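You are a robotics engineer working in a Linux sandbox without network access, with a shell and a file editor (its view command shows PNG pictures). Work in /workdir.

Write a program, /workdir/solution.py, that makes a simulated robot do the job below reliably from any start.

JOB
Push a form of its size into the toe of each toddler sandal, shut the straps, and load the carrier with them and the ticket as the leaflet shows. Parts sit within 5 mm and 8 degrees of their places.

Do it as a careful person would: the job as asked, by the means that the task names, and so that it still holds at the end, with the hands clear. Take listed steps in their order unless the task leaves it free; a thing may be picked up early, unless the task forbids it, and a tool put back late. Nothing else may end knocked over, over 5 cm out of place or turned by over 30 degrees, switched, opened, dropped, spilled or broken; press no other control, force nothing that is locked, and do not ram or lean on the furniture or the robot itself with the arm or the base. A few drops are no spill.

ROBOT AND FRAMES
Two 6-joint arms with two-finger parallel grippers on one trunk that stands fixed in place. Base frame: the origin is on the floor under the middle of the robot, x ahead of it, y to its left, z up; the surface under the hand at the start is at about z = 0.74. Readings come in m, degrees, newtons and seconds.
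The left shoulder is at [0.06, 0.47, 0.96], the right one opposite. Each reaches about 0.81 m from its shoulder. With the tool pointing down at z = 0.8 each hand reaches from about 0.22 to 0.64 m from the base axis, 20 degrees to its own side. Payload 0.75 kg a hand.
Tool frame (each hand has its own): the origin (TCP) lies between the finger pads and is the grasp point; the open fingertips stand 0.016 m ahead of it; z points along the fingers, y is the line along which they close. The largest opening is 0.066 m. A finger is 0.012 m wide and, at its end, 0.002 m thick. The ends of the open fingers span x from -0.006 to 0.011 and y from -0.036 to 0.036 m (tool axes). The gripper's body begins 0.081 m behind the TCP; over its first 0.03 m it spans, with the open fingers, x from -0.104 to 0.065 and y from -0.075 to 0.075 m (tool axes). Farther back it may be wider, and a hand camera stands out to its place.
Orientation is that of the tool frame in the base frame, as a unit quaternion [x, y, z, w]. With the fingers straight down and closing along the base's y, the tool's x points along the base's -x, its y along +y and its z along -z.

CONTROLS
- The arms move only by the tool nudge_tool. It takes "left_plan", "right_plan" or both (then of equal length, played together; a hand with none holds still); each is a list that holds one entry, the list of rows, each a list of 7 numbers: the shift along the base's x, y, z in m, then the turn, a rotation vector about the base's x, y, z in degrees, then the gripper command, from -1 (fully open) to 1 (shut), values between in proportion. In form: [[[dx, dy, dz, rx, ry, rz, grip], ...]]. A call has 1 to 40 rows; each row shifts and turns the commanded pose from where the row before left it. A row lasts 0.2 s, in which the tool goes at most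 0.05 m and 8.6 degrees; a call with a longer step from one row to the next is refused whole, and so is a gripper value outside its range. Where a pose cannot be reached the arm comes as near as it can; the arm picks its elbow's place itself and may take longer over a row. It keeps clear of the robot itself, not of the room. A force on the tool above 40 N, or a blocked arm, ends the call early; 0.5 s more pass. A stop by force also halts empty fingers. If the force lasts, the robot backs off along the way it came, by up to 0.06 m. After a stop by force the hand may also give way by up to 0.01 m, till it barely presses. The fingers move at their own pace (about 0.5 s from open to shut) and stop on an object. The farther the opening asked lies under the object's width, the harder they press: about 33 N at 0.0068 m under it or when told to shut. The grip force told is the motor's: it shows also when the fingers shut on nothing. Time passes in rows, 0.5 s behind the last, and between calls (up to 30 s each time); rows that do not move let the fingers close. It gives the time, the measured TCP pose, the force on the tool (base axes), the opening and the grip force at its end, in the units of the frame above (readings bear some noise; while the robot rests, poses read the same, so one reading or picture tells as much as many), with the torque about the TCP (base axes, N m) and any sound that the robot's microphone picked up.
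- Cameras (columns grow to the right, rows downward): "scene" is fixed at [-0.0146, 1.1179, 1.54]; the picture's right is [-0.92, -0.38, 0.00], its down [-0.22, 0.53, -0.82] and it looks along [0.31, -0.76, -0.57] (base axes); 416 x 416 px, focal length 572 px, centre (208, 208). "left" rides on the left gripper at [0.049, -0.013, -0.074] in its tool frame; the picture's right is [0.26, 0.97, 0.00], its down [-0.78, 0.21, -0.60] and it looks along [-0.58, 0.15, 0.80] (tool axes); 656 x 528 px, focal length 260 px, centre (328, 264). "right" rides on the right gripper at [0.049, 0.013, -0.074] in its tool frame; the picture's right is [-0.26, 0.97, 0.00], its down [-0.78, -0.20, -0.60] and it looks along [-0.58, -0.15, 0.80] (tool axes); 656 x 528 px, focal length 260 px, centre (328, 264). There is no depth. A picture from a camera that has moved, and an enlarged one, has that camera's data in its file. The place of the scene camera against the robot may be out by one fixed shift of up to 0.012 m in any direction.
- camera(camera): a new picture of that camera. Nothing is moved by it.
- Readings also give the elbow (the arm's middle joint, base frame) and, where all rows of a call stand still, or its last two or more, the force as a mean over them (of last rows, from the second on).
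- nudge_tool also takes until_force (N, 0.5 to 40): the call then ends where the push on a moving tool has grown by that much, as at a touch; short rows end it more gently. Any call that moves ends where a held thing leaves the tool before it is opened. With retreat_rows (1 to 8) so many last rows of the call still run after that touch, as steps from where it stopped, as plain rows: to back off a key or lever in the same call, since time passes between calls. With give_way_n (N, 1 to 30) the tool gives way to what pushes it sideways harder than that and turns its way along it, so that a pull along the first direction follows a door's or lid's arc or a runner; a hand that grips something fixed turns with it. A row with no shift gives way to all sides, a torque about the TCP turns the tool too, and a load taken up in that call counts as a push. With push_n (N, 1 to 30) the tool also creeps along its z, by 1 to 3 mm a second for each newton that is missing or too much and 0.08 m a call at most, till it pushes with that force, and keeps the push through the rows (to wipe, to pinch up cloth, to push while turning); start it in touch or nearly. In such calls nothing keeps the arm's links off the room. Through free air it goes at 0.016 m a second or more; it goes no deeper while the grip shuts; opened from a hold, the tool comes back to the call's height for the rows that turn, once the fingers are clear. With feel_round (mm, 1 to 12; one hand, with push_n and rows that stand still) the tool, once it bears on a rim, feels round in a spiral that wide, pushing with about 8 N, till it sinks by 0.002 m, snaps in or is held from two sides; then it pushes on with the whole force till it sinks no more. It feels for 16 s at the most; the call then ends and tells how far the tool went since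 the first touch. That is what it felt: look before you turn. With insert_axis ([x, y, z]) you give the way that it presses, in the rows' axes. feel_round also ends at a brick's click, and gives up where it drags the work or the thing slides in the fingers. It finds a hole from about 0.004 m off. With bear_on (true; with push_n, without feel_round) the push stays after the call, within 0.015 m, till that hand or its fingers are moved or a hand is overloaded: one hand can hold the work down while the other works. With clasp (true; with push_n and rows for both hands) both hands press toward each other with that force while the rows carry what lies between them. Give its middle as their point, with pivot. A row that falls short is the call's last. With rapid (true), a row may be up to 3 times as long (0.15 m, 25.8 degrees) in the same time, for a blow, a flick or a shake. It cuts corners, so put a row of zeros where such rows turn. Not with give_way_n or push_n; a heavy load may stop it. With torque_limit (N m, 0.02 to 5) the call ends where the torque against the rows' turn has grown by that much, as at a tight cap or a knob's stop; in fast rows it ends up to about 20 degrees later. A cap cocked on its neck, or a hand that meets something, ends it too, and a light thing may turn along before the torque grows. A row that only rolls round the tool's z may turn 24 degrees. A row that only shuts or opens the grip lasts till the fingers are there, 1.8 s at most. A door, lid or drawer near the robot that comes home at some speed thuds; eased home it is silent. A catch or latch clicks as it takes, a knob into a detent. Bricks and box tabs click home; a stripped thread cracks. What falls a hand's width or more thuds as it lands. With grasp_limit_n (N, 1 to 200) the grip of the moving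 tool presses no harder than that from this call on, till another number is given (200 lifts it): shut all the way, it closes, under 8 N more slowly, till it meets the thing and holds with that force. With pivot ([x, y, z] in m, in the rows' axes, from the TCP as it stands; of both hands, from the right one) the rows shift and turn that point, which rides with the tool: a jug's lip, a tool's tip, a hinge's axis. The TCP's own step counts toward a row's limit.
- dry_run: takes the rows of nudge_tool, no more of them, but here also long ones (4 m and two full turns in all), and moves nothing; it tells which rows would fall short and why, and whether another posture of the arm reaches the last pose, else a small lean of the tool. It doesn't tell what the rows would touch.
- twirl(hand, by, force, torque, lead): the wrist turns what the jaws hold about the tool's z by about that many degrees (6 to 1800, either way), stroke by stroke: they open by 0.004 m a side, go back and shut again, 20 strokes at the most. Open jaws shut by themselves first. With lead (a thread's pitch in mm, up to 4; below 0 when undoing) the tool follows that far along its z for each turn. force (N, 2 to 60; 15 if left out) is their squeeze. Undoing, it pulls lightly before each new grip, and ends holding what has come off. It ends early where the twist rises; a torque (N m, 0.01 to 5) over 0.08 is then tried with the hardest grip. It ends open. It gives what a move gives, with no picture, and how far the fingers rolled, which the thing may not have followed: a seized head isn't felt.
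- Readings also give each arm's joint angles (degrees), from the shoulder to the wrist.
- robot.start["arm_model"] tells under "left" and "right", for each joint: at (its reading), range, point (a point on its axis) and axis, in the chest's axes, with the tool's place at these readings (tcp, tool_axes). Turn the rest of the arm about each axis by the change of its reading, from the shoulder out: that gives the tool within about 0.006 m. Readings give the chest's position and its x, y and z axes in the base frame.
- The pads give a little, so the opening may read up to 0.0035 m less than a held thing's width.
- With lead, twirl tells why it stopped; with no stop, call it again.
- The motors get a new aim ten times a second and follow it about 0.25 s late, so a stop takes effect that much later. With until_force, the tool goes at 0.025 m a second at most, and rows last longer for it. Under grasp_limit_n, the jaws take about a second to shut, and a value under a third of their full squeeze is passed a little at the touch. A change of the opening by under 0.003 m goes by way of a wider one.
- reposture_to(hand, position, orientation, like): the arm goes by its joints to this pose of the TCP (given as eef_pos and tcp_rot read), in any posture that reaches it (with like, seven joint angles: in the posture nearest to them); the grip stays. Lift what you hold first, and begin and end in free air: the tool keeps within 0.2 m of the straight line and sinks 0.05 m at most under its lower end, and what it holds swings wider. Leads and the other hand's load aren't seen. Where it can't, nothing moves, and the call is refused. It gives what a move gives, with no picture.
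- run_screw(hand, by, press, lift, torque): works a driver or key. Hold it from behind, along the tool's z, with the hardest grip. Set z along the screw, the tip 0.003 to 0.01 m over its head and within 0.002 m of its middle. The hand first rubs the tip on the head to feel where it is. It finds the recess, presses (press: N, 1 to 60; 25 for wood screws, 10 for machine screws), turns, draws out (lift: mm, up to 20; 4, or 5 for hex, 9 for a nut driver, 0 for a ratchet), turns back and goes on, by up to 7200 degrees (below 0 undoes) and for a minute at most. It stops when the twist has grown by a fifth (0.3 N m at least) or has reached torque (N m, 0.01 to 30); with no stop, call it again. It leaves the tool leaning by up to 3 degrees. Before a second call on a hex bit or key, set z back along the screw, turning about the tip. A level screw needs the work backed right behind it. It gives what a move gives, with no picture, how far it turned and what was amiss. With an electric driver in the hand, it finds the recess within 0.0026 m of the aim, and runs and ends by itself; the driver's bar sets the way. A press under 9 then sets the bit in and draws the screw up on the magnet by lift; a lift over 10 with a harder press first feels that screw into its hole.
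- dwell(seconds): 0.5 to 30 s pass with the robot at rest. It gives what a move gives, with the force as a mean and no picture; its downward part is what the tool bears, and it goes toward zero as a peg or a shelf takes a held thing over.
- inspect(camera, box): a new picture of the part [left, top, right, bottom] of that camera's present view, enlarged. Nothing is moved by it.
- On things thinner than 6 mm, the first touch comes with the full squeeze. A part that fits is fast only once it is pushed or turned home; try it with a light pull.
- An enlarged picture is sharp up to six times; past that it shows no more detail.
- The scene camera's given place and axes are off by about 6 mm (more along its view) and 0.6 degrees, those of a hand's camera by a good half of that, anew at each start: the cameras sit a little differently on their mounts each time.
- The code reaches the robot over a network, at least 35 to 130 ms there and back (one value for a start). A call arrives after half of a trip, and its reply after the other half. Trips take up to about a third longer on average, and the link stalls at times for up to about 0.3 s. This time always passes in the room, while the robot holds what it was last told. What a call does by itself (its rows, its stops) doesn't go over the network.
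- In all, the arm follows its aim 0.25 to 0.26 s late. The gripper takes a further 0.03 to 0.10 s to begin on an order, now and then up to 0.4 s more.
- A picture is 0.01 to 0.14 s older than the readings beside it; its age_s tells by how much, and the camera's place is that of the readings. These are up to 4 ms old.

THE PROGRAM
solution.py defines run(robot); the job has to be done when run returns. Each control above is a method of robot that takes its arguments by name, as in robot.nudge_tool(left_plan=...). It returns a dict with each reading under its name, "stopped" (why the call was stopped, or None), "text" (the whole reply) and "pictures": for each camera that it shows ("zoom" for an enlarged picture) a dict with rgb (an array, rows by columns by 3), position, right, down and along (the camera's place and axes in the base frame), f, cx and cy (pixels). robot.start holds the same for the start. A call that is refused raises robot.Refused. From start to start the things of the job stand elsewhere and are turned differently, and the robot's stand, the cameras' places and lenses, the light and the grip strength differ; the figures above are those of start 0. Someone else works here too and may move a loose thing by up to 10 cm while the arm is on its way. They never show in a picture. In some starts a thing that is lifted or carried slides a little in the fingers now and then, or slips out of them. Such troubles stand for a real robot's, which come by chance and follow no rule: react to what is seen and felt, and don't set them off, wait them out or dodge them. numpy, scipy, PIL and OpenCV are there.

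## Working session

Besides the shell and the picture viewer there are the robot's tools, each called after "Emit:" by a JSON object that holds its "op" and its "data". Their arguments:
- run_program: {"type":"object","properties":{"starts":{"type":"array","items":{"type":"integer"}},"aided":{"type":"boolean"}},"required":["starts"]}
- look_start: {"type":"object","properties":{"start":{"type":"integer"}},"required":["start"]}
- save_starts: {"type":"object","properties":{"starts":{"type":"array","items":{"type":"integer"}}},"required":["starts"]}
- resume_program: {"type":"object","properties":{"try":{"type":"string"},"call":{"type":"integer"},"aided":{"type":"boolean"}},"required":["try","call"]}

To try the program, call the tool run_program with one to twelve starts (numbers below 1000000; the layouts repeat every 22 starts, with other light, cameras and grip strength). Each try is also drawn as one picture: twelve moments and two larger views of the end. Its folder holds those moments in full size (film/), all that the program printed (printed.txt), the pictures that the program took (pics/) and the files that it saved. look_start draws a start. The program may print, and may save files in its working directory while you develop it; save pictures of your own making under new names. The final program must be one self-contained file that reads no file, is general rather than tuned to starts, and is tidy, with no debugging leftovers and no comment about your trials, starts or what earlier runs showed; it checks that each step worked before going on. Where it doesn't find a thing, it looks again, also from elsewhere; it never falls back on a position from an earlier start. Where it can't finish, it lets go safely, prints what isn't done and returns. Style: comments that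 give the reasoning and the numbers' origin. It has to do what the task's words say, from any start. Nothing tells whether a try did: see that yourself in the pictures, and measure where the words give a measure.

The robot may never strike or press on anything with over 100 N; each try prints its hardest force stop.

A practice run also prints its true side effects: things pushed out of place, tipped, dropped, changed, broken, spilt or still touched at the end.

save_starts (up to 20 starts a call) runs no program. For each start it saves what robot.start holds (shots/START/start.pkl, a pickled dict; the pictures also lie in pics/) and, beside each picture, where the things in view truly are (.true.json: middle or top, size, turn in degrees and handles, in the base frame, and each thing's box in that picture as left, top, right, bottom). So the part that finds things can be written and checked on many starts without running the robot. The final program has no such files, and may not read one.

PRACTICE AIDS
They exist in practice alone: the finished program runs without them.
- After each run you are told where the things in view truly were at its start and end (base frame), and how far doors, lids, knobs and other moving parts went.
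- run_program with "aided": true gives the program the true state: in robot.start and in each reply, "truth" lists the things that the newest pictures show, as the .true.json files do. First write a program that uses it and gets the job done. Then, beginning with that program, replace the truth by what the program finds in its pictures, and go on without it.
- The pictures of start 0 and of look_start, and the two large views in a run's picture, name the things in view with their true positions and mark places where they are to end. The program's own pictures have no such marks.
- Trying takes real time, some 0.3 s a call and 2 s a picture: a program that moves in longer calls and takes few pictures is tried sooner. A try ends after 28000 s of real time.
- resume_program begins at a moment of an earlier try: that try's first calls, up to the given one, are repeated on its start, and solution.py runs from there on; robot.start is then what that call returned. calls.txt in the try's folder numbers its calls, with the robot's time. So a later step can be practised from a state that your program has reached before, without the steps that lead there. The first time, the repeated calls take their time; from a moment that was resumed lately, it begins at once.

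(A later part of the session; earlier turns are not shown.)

```bash
cd /workdir; cat src/p5_fit.py src/p6_things.py
```

```text
# ---------------------------------------------------------------- fitting outlines

def hull_of(view, points):
    return cv2.convexHull(view.project(points).astype(np.float32))[:, 0]


def covered(view, parts, grow=0):
    """Mask of the pixels that convex parts (given in the table's frame) cover."""
    mask = np.zeros(view.size[::-1], np.uint8)
    for part in parts:
        hull = np.round(hull_of(view, part).clip(-2e4, 2e4) - 0.5).astype(np.int32)
        cv2.fillConvexPoly(mask, hull, 1)
        if grow:
            cv2.polylines(mask, [hull], True, 1, 2 * grow)
    return mask


def lookup(mask, pixels, beyond=1):
    """The mask's values at the pixels, and `beyond` outside the picture."""
    at = np.floor(pixels).astype(int)
    inside = np.all((at >= 0) & (at < mask.shape[::-1]), axis=1)
    values = np.full(len(at), beyond, mask.dtype)
    values[inside] = mask[at[inside, 1], at[inside, 0]]
    return values


def finger_mask(view):
    pieces = [apply(view.tool, finger[k:k + 8]) for finger in finger_parts(view.opening) for k in range(0, 20, 4)]
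    return covered(view, pieces, grow=int(view.focal / 80))


def outline(view, parts, spacing):
    """Points on the silhouette of a union of convex parts, their pixels and the outward normals."""
    points, normals = [], []
    for part in parts:
        pixels = view.project(part).astype(np.float32)
        corners = cv2.convexHull(pixels, returnPoints=False)[:, 0]
        following = np.roll(corners, -1)
        sides = pixels[following] - pixels[corners]
        ends = np.r_[0, np.cumsum(np.linalg.norm(sides, axis=1))]
        at = np.arange(spacing / 2, min(ends[-1], 3000 * spacing), spacing)
        k = np.searchsorted(ends, at) - 1
        share = ((at - ends[k]) / (ends[k + 1] - ends[k]))[:, None]
        points.append((1 - share) * part[corners[k]] + share * part[following[k]])
        normals.append(unit(sides[k])[:, ::-1] * (1, -1))
    points, normals = np.vstack(points), np.vstack(normals)
    pixels = view.project(points)
    free = lookup(covered(view, parts), pixels + 3 * normals) == 0
    return points[free], pixels[free], normals[free]


ON_TABLE = np.array([0.03, 0.03, 1e-5, 1e-5, 1e-5, 0.5])


def fit_outline(views, thing, reaches, freedom=ON_TABLE, about=None, hiding=()):
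    """Move a thing's shape until its outlines lie on the edges in the views.

    reaches: how far (mm) to search in each round.
    freedom: how far the thing may be off along and round the axes of the frame `about` (its own by default).
    hiding: convex parts of other things that may cover it.
    Returns the pose, the share of the visible outline that fits, and that outline's length.
    """
    pose, about = thing.pose, thing.pose if about is None else about
    masks = [view.fingers | covered(view, hiding, grow=int(view.focal / 100)) for view in views]
    x = np.zeros(6)
    for reach in reaches:
        motion = about @ small_motion(x) @ inv(about)
        rows, visible = [], 0
        for (view, mask), (parts, colours) in itertools.product(zip(views, masks), thing.outlines):
            placed = [apply(motion @ pose, part) for part in parts]
            pixel = np.linalg.norm(view.pose[:3, 3] - (motion @ pose)[:3, 3]) / view.focal
            points, pixels, normals = outline(view, placed, max(2 * MM / pixel, 2))
            seen = lookup(mask, pixels) == 0
            if not seen.any():
                continue
            visible += seen.sum()
            points, pixels, normals = points[seen], pixels[seen], normals[seen]
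            offsets, found = find_edges(view, pixels, normals, max(reach * MM / pixel, 1.5), *colours)
            # An edge and the camera span a plane, in which the shape's point should lie.
            edges = (pixels + offsets[:, None] * normals - view.centre)[found] / view.focal
            planes = unit(np.c_[normals[found], -np.sum(edges * normals[found], axis=1)]) @ view.pose[:3, :3].T
            noise = np.hypot(0.4 * MM, 0.4 * pixel)       # the shapes' error, and the edges'
            rows.append(np.c_[apply(inv(motion @ about), points[found]), planes @ about[:3, :3],
                              planes @ (view.pose[:3, 3] - about[:3, 3]), np.full(len(planes), noise)])
        rows = np.vstack(rows + [np.zeros((0, 8))])
        if len(rows) < 8:
            return pose, 0.0, 0.0
        points, planes, levels, noise = rows[:, :3], rows[:, 3:6], rows[:, 6], rows[:, 7]
        for _ in range(5):
            turned = points @ exp_rot(x[3:]).T
            misfit = np.sum((turned + x[:3]) * planes, axis=1) - levels
            # Neighbouring points err alike, so that about ten of them count as one.
            weights = 0.1 / (noise ** 2 + (0.15 * reach * MM) ** 2) / (1 + (misfit / (noise + 0.15 * reach * MM)) ** 2)
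            slopes = np.c_[planes, np.cross(turned, planes)]
            x = x - np.linalg.solve(slopes.T * weights @ slopes + np.diag(freedom ** -2.0),
                                    slopes.T @ (weights * misfit) + x / freedom ** 2)
    share = np.sum(np.abs(misfit) < 2.5 * noise) / visible
    return about @ small_motion(x) @ inv(about) @ pose, share, visible * 2 * MM


def pinkness(colours):
    return (colours[..., 0] - colours[..., 1]) / (brightness(colours) + 0.1)


def is_pink(colours):
    return (pinkness(colours) > 0.08) & (colours[..., 2] > colours[..., 1])


def is_yellow(colours):
    return (blueness(colours) < -0.08) & (colours[..., 1] - colours[..., 2] > 0.6 * (colours[..., 0] - colours[..., 1]))


def is_orange(colours):
    return (pinkness(colours) > 0.16) & (colours[..., 2] - colours[..., 1] < 0.1 * (colours[..., 0] - colours[..., 1])) & ~is_yellow(colours)


def is_pale(colours):
    return colours.min(axis=-1) > 0.5


def is_deep(colours):
    return colours.min(axis=-1) < 0.5


def is_black(colours, most=0.36):
    return (brightness(colours) < most) & (np.ptp(colours, axis=-1) < 0.075)


def is_glossy_black(colours):
    return is_black(colours, 0.6)


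def is_not_black(colours):
    return ~is_black(colours, 0.4)


def is_not_orange(colours):
    return ~is_orange(colours)


def is_ground(colours):
    """Table or plate, also in shadow."""
    return (brightness(colours) > 0.1) & (pinkness(colours) < 0.06) & (blueness(colours) > -0.06)


SANDAL_COLOUR = {24: is_pink, 21: is_yellow}


# ---------------------------------------------------------------- room to move

# The hand behind the fingers (mm, tool axes), measured in pictures of one hand taken by the other:
# rail, camera, camera bracket, motor, wrist. Each is grown by 4 mm, since it swings more than the tips do.
HAND_BODY = [box((x0 - 4, x1 + 4), (-y - 4, y + 4), (4 - near, -4 - far)) * MM for x0, x1, y, near, far in [
    (-30, 22, 75, 68, 90), (22, 66, 25, 62, 100), (-120, -42, 25, 92, 145), (-42, 28, 32, 90, 200), (-45, 45, 45, 160, 245)]]
TIP_EDGE = mm((-4, 0, 16), (8, 0, 16))


class Solid:
    """A union of convex parts, kept as their face planes."""

    def __init__(self, parts=()):
        self.corners, self.faces = np.vstack([np.zeros((0, 3)), *parts]), []
        for part in parts:
            planes = ConvexHull(part).equations
            alike = np.triu(planes[:, :3] @ planes[:, :3].T > 0.997, 1).any(axis=0)
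            self.faces.append(planes[~alike].astype(np.float32))

    def joined(self, other, pose):
        both = Solid()
        both.corners = np.vstack([self.corners, apply(pose, other.corners)])
        both.faces = self.faces + [(planes @ inv(pose)).astype(np.float32) for planes in other.faces]
        return both

    def lowest(self, poses):
        poses = np.asarray(poses)
        return (poses[..., 2, :3] @ self.corners.T).min(axis=-1) + poses[..., 2, 3]

    def room(self, poses, beads, enough=0.03):
        """At each pose, the distance to the nearest of the beads (x, y, z, radius), up to `enough`."""
        shape, poses = np.shape(poses)[:-2], np.reshape(poses, (-1, 4, 4))
        room = np.full(len(poses), enough)
        low, high = self.corners.min(axis=0) - enough, self.corners.max(axis=0) + enough
        for first in range(0, len(poses), 50):
            some = poses[first:first + 50]
            local = ((beads[:, :3] - some[:, None, :3, 3]) @ some[:, :3, :3]).astype(np.float32)
            which, bead = np.nonzero(np.all((local > low) & (local < high), axis=-1))
            points = np.vstack([local[which, bead].T, np.ones(len(bead), np.float32)])
            distances = np.min([(planes @ points).max(axis=0) for planes in self.faces], axis=0)
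            np.minimum.at(room, first + which, distances - beads[bead, 3])
        return room.reshape(shape)


@functools.lru_cache(None)
def hand_solid(opening_mm):
    fingers = finger_parts(opening_mm * MM)
    return Solid([piece for finger in fingers for piece in (finger[:8], finger[4:])] + HAND_BODY)


def hand(opening):
    return hand_solid(round(opening / MM))


BODY = Solid(HAND_BODY)


def beads(line, radius, step):
    """Balls (x, y, z, radius) strung along a polyline."""
    points = resample(np.asarray(line, float), step, closed=False)
    return np.c_[points, np.full(len(points), radius)]


def ring(half_x, half_y, z):
    return [(x * half_x, y * half_y, z) for x, y in [(1, 1), (-1, 1), (-1, -1), (1, -1), (1, 1)]]


def tips_at(point, R):
    """The tool's pose with the lower corner of the fingertips' edge at the point; near upright, its middle."""
    share = np.clip(0.5 - 3 * R[2, 0], 0, 1)
    return frame(point - R @ (TIP_EDGE[0] + share * (TIP_EDGE[1] - TIP_EDGE[0])), R)


def leaning(lean, turned):
    """The tips swung toward +x by `lean`, with the hand's camera facing +x or, if `turned`, -x."""
    return pointing(np.pi, -lean) if turned else pointing(0, lean)


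def awkwardness(lean, turned):
    """A hand is best tilted some 20 degrees with its camera underneath: the long bracket is then out of the way."""
    return abs((-lean if turned else lean) - 20 * DEG) / (40 * DEG)


# ---------------------------------------------------------------- things

class Thing:
    """Something on the table: its outline, beads that fill it for clearances, and the holds it offers.

    A hold is a tool pose in the thing's frame. `colours` tests for the thing and for its background.
    `pale` and `deep` are points that look whitish and that do not; they tell its two ends apart.
    """
    name, pose, parts, own_beads, colours, pale, deep = "", None, (), None, None, None, None
    holds, hold_costs = None, None
    play = np.r_[3 * MM, 1 * MM, 3 * MM, 0.06, 0.15, 0.1]       # how it may shift and turn between the pads (tool axes)
    rest = 0.0      # the height of its origin above what it stands on

    def offer(self, holds):
        """Of these (hold, cost), keep those in which the hand's body is well off the table."""
        self.holds, self.hold_costs = map(np.array, zip(*(entry for entry in holds if BODY.lowest(entry[0]) > 8 * MM)))

    @property
    def beads(self):
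        return np.c_[apply(self.pose, self.own_beads[:, :3]), self.own_beads[:, 3]]

    @property
    def outlines(self):
        """Sets of convex parts whose silhouettes show, each with the tests for the colours inside and outside."""
        return [(self.parts, self.colours)]

    @property
    def bulk(self):
        return self.parts

    @property
    def placed(self):
        return [apply(self.pose, part) for part in self.bulk]

    @property
    def middle(self):
        corners = np.vstack(self.parts)
        return (corners.min(axis=0) + corners.max(axis=0)) / 2

    @property
    def radius(self):
        return np.linalg.norm(np.vstack(self.bulk) - self.middle, axis=1).max()

    def solid(self):
        return Solid(self.bulk)

    def colours_in(self, views, points):
        return np.vstack([view.colours_at(apply(self.pose, points)) for view in views])

    def evidence(self, views):
        """What speaks for this pose besides the silhouette."""
        if self.pale is None:
            return 0
        pale, deep = (self.colours_in(views, points).min(axis=1) for points in (self.pale, self.deep))
        return 0.4 * (pale.mean() - deep.mean()) if len(pale) and len(deep) else 0

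    def at(self, pose):
        moved = copy.copy(self)
        moved.pose = pose
        return moved


WALL_PINCHES = [(2.62, 15), (1.7, 33)]     # places along COLLAR, and the angle at which the wall lies between the pads


class Sandal(Thing):
    approach_opening, grip_force, held_opening = 0.026, 200, (0.002, 0.009)
    play = np.r_[2 * MM, 1 * MM, 2 * MM, 0.02, 0.04, 0.06]

    def __init__(self, size, foot, pose=None):
        self.size, self.foot, self.pose, self.scale = size, foot, pose, SCALE[size]
        self.name = f"sandal {size} {'L' if foot > 0 else 'R'}"
        self.parts, self.strap, self.form = sandal_parts(size, foot), STRAP_OPEN, None
        self.colours = SANDAL_COLOUR[size], is_ground
        collar = COLLAR(np.linspace(-3, 3, 25))
        seam = at_height(collar * (1.113, 0.98, 1) + (4.1, 0, 0), 16.6)
        arch = rounded(0, 180, 25, 3.65, 2.2)
        lines = [beads(collar, 3, 4), beads([collar[0], seam[0]], 3, 3), beads([collar[-1], seam[-1]], 3, 3),
                 beads((2 * collar + seam) / 3, 1.5, 7), beads((collar + 2 * seam) / 3, 1.5, 7),
                 beads([(-80, 0, 36), (-92, 0, 43)], 6, 5),                                     # pull tab
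                 *[beads([(0, y, 19), (18, y, 19)], 2.5, 4) for y in (-35, 35)],                # hinge and catch
                 beads(np.c_[np.full(25, VAMP_EDGE + 1), arch * (34, 37.5) + (0, 13.6)], 1.7, 3)]
        self.pale = collar * self.scale * MM
        self.deep = np.vstack([box((-40, -20, 0), (-12, 12), [FOOTBED]), box((62, 68), (-12, 0, 12), [32])]) * self.scale * MM
        sole, toe = self.parts[:2]
        self.piping = [(self.pale[k:k + 3, None] + 3 * self.scale * MM * BALL).reshape(-1, 3) for k in range(0, 24, 2)]
        self.piping += strips(toe.reshape(-1, 13, 3), 2)
        self.body_beads = np.vstack([np.vstack(lines) * self.scale * MM,
                                     np.c_[np.vstack([sole[30:90], toe[:-13:2]]), np.zeros(132)]])
        # One finger inside the heel wall and one outside, 16 mm down from its edge: a thin wall between
        # flat pads can take the full squeeze, and neither strap nor toe is covered.
        # The pads' middle is 2 mm toward the camera. With the camera behind the heel, it sees more of the sandal.
        holds = []
        for (place, heading), side, lean, turned in itertools.product(WALL_PINCHES, (1, -1), np.arange(-50, 51, 10) * DEG, (0, 1)):
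            pinched = frame(COLLAR(-side * place) * self.scale * MM - mm(0, 0, 8), rot(2, side * heading * DEG) @ leaning(lean, turned))
            holds.append((pinched @ frame(mm(-2, 0, -7)), awkwardness(lean, turned) + 1.5 * (place < 2) + 2 * turned))
        self.offer(holds)

    @property
    def own_beads(self):
        line = strap_points(self.size, self.foot, self.strap, np.vstack([STRAP_LINE, STRAP_TAB]))
        return np.vstack([self.body_beads] + [beads(line + mm(x * self.scale, 0, 0), 1.5 * MM, 4 * MM) for x in (-9.5, 0, 9.5)])

    @property
    def outlines(self):
        """The yellow pair's cream piping hardly shows against the table, but well against the inside."""
        return super().outlines + [(self.piping, (is_pale, is_deep))] * (self.size == 21)

    @property
    def bulk(self):
        return self.parts + strap_parts(self.size, self.foot, self.strap)


class Form(Thing):
    # The walls slope, so that a hard squeeze shoots the form out of the fingers.
    grip_force, colours = 8, (is_black, is_not_black)

    def __init__(self, size, pose=None):
        self.size, self.pose, self.scale, self.name = size, pose, SCALE[size], f"form {size}"
        shell = form_shell(size)
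        self.parts, self.width = strips(shell, 2), 0.0516 * self.scale
        self.solid = Solid([shell.reshape(-1, 3)])
        self.approach_opening = self.width + 0.013
        self.held_opening = self.width - 0.0045, self.width + 0.002
        self.pale = box((-34, -31, -28), (-3, 0, 3), [33]) * self.scale * MM        # the size label
        self.deep = box((22, 26, 30), (-4, 0, 4), [14]) * self.scale * MM
        self.own_beads = np.vstack([np.c_[self.solid.corners, np.zeros(len(self.solid.corners))], beads(shell[-1], 0, 2.5 * MM)])
        # Across the widest place, just above the rim, where the walls are steepest.
        self.offer((tips_at(mm(-4 * self.scale, 0, 2), leaning(lean, turned)), awkwardness(lean, turned))
                   for lean in np.arange(-45, 46, 5) * DEG for turned in (0, 1) if awkwardness(lean, turned) < 1.05)

    @property
    def outlines(self):
        return [(self.parts, (is_glossy_black, is_not_black)), ([FORM_LABEL * self.scale * MM], (is_pale, is_glossy_black))]


class Ticket(Thing):
    """The origin is at the middle of the lower edge, x square to the card. Both faces are printed alike."""
    name, approach_opening, grip_force, held_opening = "ticket", FULL_OPENING, 12, (0.038, 0.056)
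    parts, rest = [box((-1, 1), (-27, 27), (0, 75)) * MM], 0.0075      # in its stand
    own_beads = np.vstack([beads([(0, -26, z), (0, 26, z)], 1, 6) for z in np.linspace(1, 74, 12)]) * MM

    def __init__(self, pose=None):
        self.pose, self.colours = pose, (is_orange, is_not_orange)
        # By the side edges: only so can the hand lie back toward its shoulder, which the far stand needs.
        self.offer((frame(mm(0, 0, z), pointing((face + skew) * DEG, lean * DEG)), abs(skew) / 10 + abs(lean - 40) / 40 + (z - 62) / 10)
                   for face in (0, 180) for skew in range(-30, 31, 5) for lean in range(10, 71, 5) for z in (62, 69))

    def evidence(self, views):
        """The blue stand shows under it."""
        colours = self.colours_in(views, box((-20, 0, 20), (-35, 35), [0]) * MM)
        return 0.6 * is_plate(colours).mean() - 0.2 if len(colours) else 0


class Stand(Thing):
    name = "ticket stand"
    colours = is_plate, is_table
    parts = [box((-25, 25), (-40, 40), (0, 8)) * MM, box((-9, 9), (-32, 32), (0, 24)) * MM]
    own_beads = np.vstack([beads(ring(25, 40, 8), 0, 7), beads(ring(9, 32, 24), 0, 7)]) * MM


class Carrier(Thing):
    name, colours = "carrier", (is_plate, is_table)
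    # Where the sandals' origins and the ticket's lower edge belong, measured in calibrated close-ups.
    pockets = {(24, 1): frame(mm(-12, 157.5, 7)), (24, -1): frame(mm(-12, 45.5, 7)),
               (21, 1): frame(mm(-20.2, -58, 7)), (21, -1): frame(mm(-20.2, -158.5, 7))}
    slot, holder_top = frame(mm(89.3, -111.3, 12)), 0.028
    holder = box((80.3, 98.3), (-143.3, -79.3), (12, 28)) * MM
    parts = [np.vstack([at_height(plate_outline()[0][::2], z) for z in (0, PLATE_TOP)]), holder]
    own_beads = np.vstack([beads(ring(108, 210, 12), 0, 7), beads(np.add(ring(9, 32, 28), (89.3, -111.3, 0)), 0, 5)]) * MM

    @property
    def holder_beads(self):
        return self.beads[self.own_beads[:, 2] > PLATE_TOP + MM]

    def place_of(self, sandal):
        return self.pose @ self.pockets[sandal.size, sandal.foot]


# ---------------------------------------------------------------- finding things

class Patch:
    """What a view shows round a point, redrawn as a map on the level plane through it."""

    def __init__(self, view, centre, cells, cell, hiding):
        self.eye, self.level, self.cell = view.pose[:3, 3], centre[2], cell
        self.size, self.corner = np.array([cells, cells]), centre[:2] - cells * cell / 2
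        x, y = np.meshgrid(*(self.corner[:, None] + (np.arange(cells) + 0.5) * cell))
        pixels = view.project(np.dstack([x, y, np.full_like(x, self.level)]))
        self.seen = lookup(view.fingers, pixels.reshape(-1, 2)).reshape(cells, cells) + covered(self, hiding) == 0
        self.colours = np.nan_to_num(sample(view.image, pixels))

    def project(self, points):
        rays = points - self.eye
        return (self.eye[:2] + rays[:, :2] * (self.level - self.eye[2]) / np.minimum(rays[:, 2:], -0.01) - self.corner) / self.cell


def search(views, guesses, slack, hiding=()):
    """Slide the silhouette of each guess (a thing at a pose; all about one place) over the views, by up to `slack`.

    Returns each guess's best (score, thing), the best first. A silhouette that is full of the thing's
    colour in all views, with none of it round about, scores 1.
    """
    first = guesses[0]
    cell, centre = first.radius / 30, apply(first.pose, first.middle)
    border = int(slack / cell) + 1
    patches = [Patch(view, centre, 90 + 2 * border, cell, hiding) for view in views]
    maps = [[(test(patch.colours) & patch.seen).astype(np.float32) for test in first.colours] for patch in patches]
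    found = []
    for thing in guesses:
        scores, shown, parts = 0, 0, thing.placed
        for patch, (own, ground) in zip(patches, maps):
            inside = covered(patch, parts)[border:-border, border:-border].astype(np.float32)
            around = cv2.dilate(inside, np.ones((11, 11), np.uint8)) - inside
            inside, around = inside / max(inside.sum(), 1), around / max(around.sum(), 1)
            scores += cv2.matchTemplate(own - ground / 2, inside, cv2.TM_CCORR) - cv2.matchTemplate(own, around, cv2.TM_CCORR)
            shown += np.sum(inside * patch.seen[border:-border, border:-border])
        _, score, _, at = cv2.minMaxLoc(scores / max(shown, 1))
        thing = thing.at(shifted(thing.pose, np.r_[np.subtract(at, border) * cell, 0]))
        found.append((score + thing.evidence(views), thing))
    return sorted(found, key=lambda entry: -entry[0])


def shown(view, thing):
    """The share of the thing that is in the picture and not behind the fingers."""
    return np.mean(lookup(view.fingers, view.project(thing.beads[:, :3])) == 0)


def blobs(view, thing):
    """Where on the table there are patches of the thing's colour that are about as large as it."""
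    mask = (thing.colours[0](cv2.GaussianBlur(view.image, (0, 0), 1)) & (view.fingers == 0)).astype(np.uint8)
    _, _, stats, centres = cv2.connectedComponentsWithStats(cv2.morphologyEx(mask, cv2.MORPH_CLOSE, np.ones((5, 5), np.uint8)))
    radius = thing.radius
    for area, place in zip(stats[1:, cv2.CC_STAT_AREA], view.on_plane(centres[1:], TABLE + thing.rest + thing.middle[2])):
        span = radius * view.focal / apply(inv(view.pose), place)[2]
        # Only within the arms' reach, and not on the robot's own platform.
        if 0.15 < area / span ** 2 < 5 and 0.2 < place[0] < 0.85 and abs(place[1]) < 0.7:
            yield place[:2]


def refine(views, thing, freedom=ON_TABLE, about=None, hiding=()):
    """Fit the thing to the views, and score the fit by area and edges: (score, thing)."""
    pose, share, _ = fit_outline(views, thing, (9, 6, 4, 2), freedom, about, hiding)
    return search(views, [thing.at(pose)], 0, hiding)[0][0] + share / 2, thing.at(pose)


def identify(views, kinds, pose, turns=24):
    """Which of the kinds stands with its middle near the pose's origin, and how: the best few (score, thing)."""
    guesses = [thing.at(pose @ frame(R=rot(2, 2 * np.pi * k / turns)) @ frame(-thing.middle * (1, 1, 0)))
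               for thing in kinds for k in range(turns)]
    views = sorted((view for view in views if shown(view, guesses[0]) > 0.5),
                   key=lambda view: gap(view.pose, pose)[0] - shown(view, guesses[0]))[:3]
    distinct = []
    for score, thing in search(views, guesses, 0.03) if views else []:
        if score > 0.3 and all(thing.name != other.name or gap(thing.pose, other.pose)[1] > 40 * DEG for other in distinct):
            distinct.append(thing)
    return sorted((refine(views, thing) for thing in distinct[:4]), key=lambda entry: -entry[0])
```

```bash
cd /workdir; cat src/p7_plan.py
```

```text
# ---------------------------------------------------------------- planning

# Choices are made by cost: 1 is about a 20 degree tilt of the hand, a joint at the end of its range, or 3.5 mm of room.
STOP_COST = 3           # of putting a thing down on the way, to take it up anew
CLEAR_HEIGHT = 0.125    # above the table: over the open straps, which are the tallest things
PUSH_OPENING = 0.014    # the two fingertips then bear on either side of the form's lip and keep it straight
FORM_HOME = 39.9        # how far (mm, size 24) the form's middle is ahead of the sandal's when it is home
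FORM_ATTITUDES = [(roll * DEG, pitch * DEG) for roll in (16, 9, 0, -7, 22) for pitch in (9, 18, 0)]


def risk(room):
    """The cost of passing something this closely; the hand's scatter is about a millimetre."""
    return 10 * np.exp(-np.maximum(room, -0.01) / (1.5 * MM))


def strain(arm, ways):
    """For each row of poses, a cost for coming near the ends of the working range; infinite beyond them."""
    margin = arm.margin(ways).min(axis=-1)
    return np.where(margin > 0.5 * DEG, np.exp(-margin / (4 * DEG)), np.inf)


def approach(T):
    """The way out from a hold: up till the tips are free, then back along the fingers, so that the camera sees the thing."""
    return np.stack([T, raised(T, 0.012), raised(T, 0.025), backed(raised(T, 0.025), 0.04)], axis=-3)


def way_out(solid, T, obstacles, axes, rise):
    """Climb from T in small steps, each time stepping aside (along `axes`) to where there is most room.

    Returns the poses and the least room on the way. Backward, it is the way in.
    """
    sidesteps = np.array(list(itertools.product((0, -2, 2, -4, -6), (0, -1, 1), [3.0]))) * MM
    penalty = 0.12 * np.linalg.norm(sidesteps[:, :2], axis=1)
    way, least = [T], solid.room(T, obstacles, 0.012)
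    while way[-1][2, 3] < T[2, 3] + rise and least > -2 * MM:
        options = np.repeat(way[-1][None], len(sidesteps), axis=0)
        options[:, :3, 3] += sidesteps @ axes.T
        room = solid.room(options, obstacles, 0.008)
        best = np.argmax(room - penalty)
        way.append(options[best])
        least = min(least, room[best])
    return way, least


def first_touch(solid, T, direction, beads):
    """The pose at which the solid first touches the beads, coming along the direction through T."""
    line = np.array([shifted(T, step * np.asarray(direction)) for step in np.arange(-0.03, 0.02, 0.5 * MM)])
    return line[np.argmin(np.maximum(solid.room(line, beads, 0.003), 0))]


def spread_out(poses, points):
    """Where the points lie, seen from above, with each of the poses."""
    return points @ poses[:, :2, :3].transpose(0, 2, 1) + poses[:, None, :2, 3]


def within(corners, points, margin):
    """Whether the points lie in the convex hull of the corners, seen from above and widened by the margin."""
    edges = ConvexHull(corners[:, :2]).equations
    return np.all(points[..., :2] @ edges[:, :2].T + edges[:, 2] < margin, axis=-1)


def slants(headings, leans, sides):
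    """Hand orientations (from angles in degrees) with their costs."""
    return [(pointing(heading * DEG, lean * DEG, side * DEG), abs(lean - 10) / 50 + abs(side) / 40)
            for heading, lean, side in itertools.product(headings, leans, sides)]


class Planner:
    """Chooses arms, holds and ways, from where the things are believed to be."""

    def __init__(self, arms):
        self.arms, self.carrier, self.stand, self.ticket = arms, Carrier(), Stand(), Ticket()
        self.sandals = [Sandal(*key) for key in Carrier.pockets]
        self.forms = [Form(sandal.size) for sandal in self.sandals]
        self.load = []                  # what rides on the carrier
        self.leaflet_foot = np.inf
        self.floor = None               # points where things have stood: between them there is surely table

    @property
    def things(self):
        return [thing for thing in [self.carrier, self.stand, self.ticket, *self.sandals, *self.forms] if thing.pose is not None]

    def obstacles(self, *without, near=None):
        found = np.vstack([np.zeros((0, 4))] + [thing.beads for thing in self.things if thing not in without])
        return found if near is None else found[np.linalg.norm(found[:, :3] - near[:3, 3], axis=1) < 0.3]

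    def move_carrier(self, pose):
        motion = pose @ inv(self.carrier.pose)
        for thing in [self.carrier] + self.load:
            thing.pose = motion @ thing.pose

    @contextlib.contextmanager
    def supposing(self):
        """Try out changes to the things, and undo them afterward."""
        before, load = [(thing, dict(vars(thing))) for thing in self.things], list(self.load)
        try:
            yield
        finally:
            self.load = load
            for thing, state in before:
                thing.__dict__ = state

    # -- getting about

    def past_leaflet(self, solid, poses):
        """How far the solid sticks out beyond a plane that leans back by 25 degrees, in front of the leaflet."""
        normal = np.array([1, 0, -np.tan(25 * DEG)])
        levels = normal @ np.asarray(poses)[..., :3, :]
        return (levels[..., :3] @ solid.corners.T).max(axis=-1) + levels[..., 3] - normal @ (self.leaflet_foot, 0, TABLE)

    def overhead(self, arm, solid, T, height):
        """Poses from T up to where the solid is `height` above the table, then back from the leaflet."""
        up = raised(T, max(TABLE + height - solid.lowest(T), 0))
        inward = unit((arm.shoulder - up[:3, 3]) * (1, 1, 0))
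        up = next((U for U in (shifted(up, inward * step) for step in (0, 0.01, 0.025, 0.05)) if arm.margin(U) > 0), up)
        return [up, shifted(up, (-max(self.past_leaflet(solid, up) + 0.015, 0), 0, 0))]

    def route(self, arm, solid, goal, obstacles, least_height):
        """Joint angles up, across and down to the goal, no higher than it takes to pass everything by 20 mm."""
        start = arm.goal
        for height in np.arange(least_height, 0.3, 0.012):
            out, back = (self.overhead(arm, solid, T, height) for T in (start, goal))
            try:
                legs = arm.straight_path(start, out, 0.015), arm.straight_path(goal, [goal] + back, 0.015)
            except Failed:
                continue
            across = arm.joint_path(legs[0][-1], legs[1][-1])
            poses = [arm.tool_pose(q) for q in across]
            if (solid.lowest(poses).min() > TABLE + least_height - 0.005 and self.past_leaflet(solid, poses).max() < 0.005
                    and solid.room(poses, obstacles).min() > 0.02):
                return legs[0] + across + legs[1][-2::-1]
        raise Failed(f"there is no free way for the {arm.name} arm")

    def viewpoints(self, arm, target, distance, headings=range(-180, 180, 15)):
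        """Reachable tool poses, high above the things, whose camera sees the target well clear of the fingers.

        Returns the poses and the lines of sight.
        """
        mount, solid = arm.camera_mount(), hand(FULL_OPENING)
        turns = np.array([R for R, _ in slants(headings, range(-45, 31, 10), range(-30, 31, 10))])
        sights = turns @ mount[:3, :3] @ unit(np.array([0, -0.4, 1]))
        poses = np.array([frame(target - distance * sight - R @ mount[:3, 3], R) for R, sight in zip(turns, sights)])
        usable = ((arm.margin(poses) > 3 * DEG) & (solid.lowest(poses) > TABLE + CLEAR_HEIGHT)
                  & (self.past_leaflet(solid, poses) < -0.015))
        return poses[usable], sights[usable]

    # -- carrying things

    def reach_costs(self, thing, poses):
        """The cost of each arm (second last axis) and hold (last axis) with the thing at the poses, were it alone."""
        holds = poses[..., None, :, :] @ thing.holds
        ways = np.stack([holds, raised(holds, 0.07), approach(holds)[..., -1, :, :]], axis=-3)
        return np.stack([strain(arm, ways) for arm in self.arms], axis=-2) + thing.hold_costs / 2

    def accesses(self, thing, pose, wanted=True):
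        """For each arm and hold, the cost of taking the thing up from this pose or putting it down there."""
        costs = np.where(wanted, self.reach_costs(thing, pose), np.inf)
        usable = np.isfinite(costs).any(axis=0)
        obstacles = np.vstack([self.obstacles(thing, near=pose), thing.at(pose).beads])
        room = hand(thing.approach_opening).room(approach(pose @ thing.holds[usable]), obstacles, 0.012).min(axis=1, initial=1)
        costs[:, usable] += np.where(room > 1.5 * MM, risk(room), np.inf)
        return costs

    def stops(self, thing):
        """Free places to put a thing down on the way, and the room round them."""
        poses = np.array([flat(x, y, yaw * DEG) for x in np.arange(0.24, 0.7, 0.025) for y in np.arange(-0.55, 0.56, 0.025)
                          for yaw in range(0, 360, 30)]) @ frame(-thing.middle * (1, 1, 0))
        feet = spread_out(poses, thing.solid.corners[ConvexHull(thing.solid.corners[:, :2]).vertices])
        on_plate = np.all(np.abs(apply(inv(self.carrier.pose), poses[:, :3, 3])[:, :2]) < PLATE_HALF, axis=1)
        usable = within(self.floor, feet, 0.01).all(axis=1) & (feet[..., 0].max(axis=1) < self.leaflet_foot - 0.02)
        on_top = raised(poses[usable & on_plate], PLATE_TOP)
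        poses = poses[usable & ~on_plate]
        room = thing.solid.room(poses, self.obstacles(thing)[::3], 0.04)
        if isinstance(thing, Sandal):       # the carrier's top may be the only free place that both arms reach
            on_top = on_top[self.stands_level(thing, on_top)]
            others = np.vstack([self.obstacles(thing, self.carrier)[::3], self.carrier.holder_beads])
            poses, room = np.r_[poses, on_top], np.r_[room, thing.solid.room(on_top, others, 0.04)]
        return poses[room > 0.012], room[room > 0.012]

    def stands_level(self, sandal, poses):
        """Whether the plate between the pockets bears the sole for 20 mm on all sides of its middle."""
        sole = box(np.linspace(-70, 70, 21), np.linspace(-28, 28, 7), [0]) * sandal.scale * MM
        points = spread_out(inv(self.carrier.pose) @ poses, sole)
        borne = np.all(np.abs(points) < PLATE_HALF - 0.005, axis=-1)
        for other in self.sandals:
            borne &= ~within(apply(Carrier.pockets[other.size, other.foot], other.parts[0][::2]), points, 0.006)
        reaches = np.where(borne[..., None], sole[:, :2] @ rounded(0, 330, 12, 2).T, 0)
        return reaches.max(axis=1).min(axis=1) > 0.02

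    def transfer(self, thing, goals):
        """How to bring the thing to its use, given what each arm and hold costs there.

        Returns the cost, the arm and the hold to take it with, and where to put it down on the way (or None).
        """
        picks = self.accesses(thing, thing.pose)
        cost, choice, stop = (picks + goals).min(), picks + goals, None
        if cost > picks.min() + goals.min() + STOP_COST:
            stops, room = self.stops(thing)
            extra = STOP_COST + np.linalg.norm(stops[:, :3, 3] - thing.pose[:3, 3], axis=1) + (0.04 - room) / 0.03
            there = self.reach_costs(thing, stops)
            least = (picks + there).min(axis=(1, 2)) + (there + goals).min(axis=(1, 2)) + extra
            for k in np.argsort(least)[:200]:
                if least[k] > cost - 0.2:
                    break
                there = self.accesses(thing, stops[k], np.isfinite(picks) | np.isfinite(goals))
                total = (picks + there).min() + (there + goals).min() + extra[k]
                if total < cost:
                    cost, choice, stop = total, picks + there, stops[k]
        arm, index = np.unravel_index(choice.argmin(), choice.shape)
        return cost, self.arms[arm], thing.holds[index], stop

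    def insertion(self, arm, form, sandal, hold, limit=15):
        """The cheapest way to bring a held form into the mouth of the toe: (cost, tool poses from the release upward).

        The fingers have to pass between the heel wall's posts and the open strap, which takes the hand
        rolled away from the strap or leaning well back. The form is let go 3 mm above the footbed.
        """
        best = limit, None
        solid = hand(form.width + 2 * MM).joined(form.solid, inv(hold))
        obstacles = self.obstacles(form, near=sandal.pose)
        for roll, pitch in FORM_ATTITUDES:
            R = rot(0, -sandal.foot * roll) @ rot(1, pitch)
            height = FOOTBED * sandal.scale * MM + 3 * MM - form.solid.lowest(frame(R=R))
            releases = np.array([sandal.pose @ frame(((nose - FORM_HALF_LENGTH) * sandal.scale * MM, y * MM, height), R) @ hold
                                 for nose in (34, 37, 40, 43) for y in (0, -1.5, 1.5)])
            if arm.margin(releases[0]) < 0 or BODY.lowest(releases[0]) < TABLE + PLATE_TOP + 5 * MM:
                continue
            room = solid.room(releases, obstacles, 0.006)
            fuss = abs(roll) / (20 * DEG) + abs(pitch) / (30 * DEG)
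            if 2 * risk(room.max()) + fuss > best[0]:
                continue
            way, room = way_out(solid, releases[room.argmax()], obstacles, sandal.pose[:3, :3], 0.054)
            cost = 2 * risk(room) + fuss + strain(arm, way[::3] + [raised(way[-1], 0.02)])
            if cost < best[0]:
                best = cost, way
        return best if best[1] else (np.inf, None)

    def insertions(self, form, sandal):
        """For each arm and hold, the cost of the insertion that it allows; those far above the best are left out."""
        costs = np.full((len(self.arms), len(form.holds)), np.inf)
        for index, k in itertools.product(np.argsort(form.hold_costs), range(len(self.arms))):
            limit = min(costs.min() + STOP_COST + 1, 15)
            costs[k, index] = self.insertion(self.arms[k], form, sandal, form.holds[index], limit)[0]
        return costs

    # -- strokes with the fingertips

    def stroke(self, pose, tips, orientations, opening, obstacles, onward=(0, 0, 0)):
        """The cheapest arm and orientation to lead the fingertips along points of the frame `pose`: (cost, arm, poses).

        The arm must also be able to go `onward` from the last point, and to lift off.
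        """
        offsets = np.array([frame(point) for point in tips])
        ways = pose @ offsets @ np.array([tips_at(np.zeros(3), R) for R, _ in orientations])[:, None]
        last = shifted(ways[:, -1:], onward)
        ends = np.concatenate([raised(ways[:, :1], 0.03), ways, last, raised(last, 0.06)], axis=1)
        costs = np.array([strain(arm, ends) for arm in self.arms]) + [cost for _, cost in orientations]
        costs[:, BODY.lowest(ways).min(axis=1) < TABLE + PLATE_TOP + 5 * MM] = np.inf
        best = np.inf, None, None
        for index in np.argsort(costs.min(axis=0))[:80]:
            if costs[:, index].min() >= best[0]:
                break
            cost = costs[:, index].min() + risk(hand(opening).room(ways[index], obstacles, 0.012).min())
            if cost < best[0]:
                best = cost, self.arms[costs[:, index].argmin()], ways[index]
        return best

    def form_stroke(self, sandal, form):
        """Down behind the form, and ahead to about where its lip ends up; the tips are 8 mm under the lip's top."""
        lip = apply(inv(sandal.pose) @ form.pose, mm(-FORM_HALF_LENGTH, 0, 0) * sandal.scale) / sandal.scale / MM
        start = min(lip[0], -8) - 13 / sandal.scale
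        tips = [(start, lip[1], z) for z in (75, 57, 48, 39)] + [(x, 0, 39) for x in (-25, -10, 4) if x > start]
        orientations = [(R, cost + risk(hand(PUSH_OPENING).room(sandal.pose @ tips_at(mm(*tips[3]) * sandal.scale, R), form.beads) - 2 * MM))
                        for R, cost in slants((0, 180), range(-30, 46, 5), range(-30, 31, 10))]
        return self.stroke(sandal.pose, np.array(tips) * sandal.scale * MM, orientations, PUSH_OPENING, self.obstacles(form, near=sandal.pose))

    def strap_stroke(self, sandal):
        """Down outside the strap, then round its hinge with it, to just over its crown as it lies shut."""
        arc = [HINGE + radius * np.array([np.cos(angle * DEG), np.sin(angle * DEG)])
               for angle, radius in [(52, 68), (70, 66), (90, 65), (110, 64), (125, 64)]]
        outside = 96 + 0.8 * max(sandal.strap - STRAP_OPEN, 0) / DEG
        line = np.array([(outside, 110), (outside, 74), *arc, (-6, 68)])
        tips = np.c_[np.full(len(line), np.mean(STRAP_EDGES)), line * (-sandal.foot, 1)] * sandal.scale * MM
        obstacles = np.vstack([self.obstacles(sandal, near=sandal.pose), sandal.beads[:len(sandal.body_beads)]])
        return self.stroke(sandal.pose, tips, slants(range(0, 360, 30), range(-20, 51, 10), range(-30, 31, 10)), 0, obstacles)

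    def carrier_stroke(self, shift):
        """Push the carrier at its end by a shift (in its own frame); two open fingers keep it from turning."""
        swept = np.array([self.carrier.pose @ frame(share * shift) @ inv(self.carrier.pose) for share in (0.5, 1)])
        others = self.obstacles(self.carrier, *self.load)
        if min(thing.solid.room(swept @ thing.pose, others).min() for thing in [self.carrier] + self.load) < 0.008:
            return np.inf, None, None
        edge = -shift / abs(shift[1]) * PLATE_HALF[1] + (0, 0, 0.005)       # in line with the carrier's middle
        clear = mm(0, -np.sign(shift[1]), 0)
        tips = [edge + 22 * clear + (0, 0, z) for z in (0.09, 0.06, 0.035, 0.015, 0)] + [edge + 12 * clear]
        return self.stroke(self.carrier.pose, tips, slants((-90, 90), range(-40, 46, 5), (-3, 0, 3)), FULL_OPENING,
                           self.obstacles(self.carrier), self.carrier.pose[:3, :3] @ (shift - 10 * clear))

    # -- where the carrier should stand

    def seating_cost(self, sandal):
        goals = self.accesses(sandal, self.carrier.place_of(sandal))
        return goals.min() + max(self.transfer(sandal, goals)[0] - 3 * STOP_COST, 0) if goals.min() < np.inf else np.inf

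    def stuffing_cost(self, sandal):
        """The cost of all that is to be done to the sandal once it is in its pocket."""
        with self.supposing():
            sandal.pose = self.carrier.place_of(sandal)
            form = Form(sandal.size, sandal.pose @ frame(mm(0, 0, FOOTBED * sandal.scale)))
            return self.insertions(form, sandal).min() + self.form_stroke(sandal, form)[0] + self.strap_stroke(sandal)[0]

    def ticket_plan(self):
        """The cost, the arm, the hold and the ticket's pose in the holder; it may face either way."""
        picks = self.accesses(self.ticket, self.ticket.pose)
        places = [self.carrier.pose @ Carrier.slot @ turn for turn in (np.eye(4), HALF_TURN)]
        costs = np.array([picks + self.accesses(self.ticket, place) for place in places])
        place, arm, index = np.unravel_index(costs.argmin(), costs.shape)
        return costs.min(), self.arms[arm], self.ticket.holds[index], inv(self.carrier.pose) @ places[place]

    def best_shift(self, cost_of, easy):
        """How far to push the carrier along, if the next stage is not easy where it stands.

        Between the arms, the far side of the table is at the very end of their reach.
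        """
        best, best_shift = cost_of(), None
        for length, slant, way in itertools.product((25, 50, 75, 100, 130), (0, -0.25, 0.25), (1, -1)) if best > easy else []:
            shift = mm(slant, way, 0) * length
            cost = 1 + 15 * length * MM + 2 * abs(slant)
            if cost + easy / 2 < best and (self.carrier.pose[:3, :3] @ shift)[0] < 0.008:       # not toward the leaflet
                cost += self.carrier_stroke(shift)[0]
                with self.supposing():
                    self.move_carrier(self.carrier.pose @ frame(shift))
                    if cost + easy / 2 < best and (cost := cost + cost_of()) < best:
                        best, best_shift = cost, shift
        return best_shift
```

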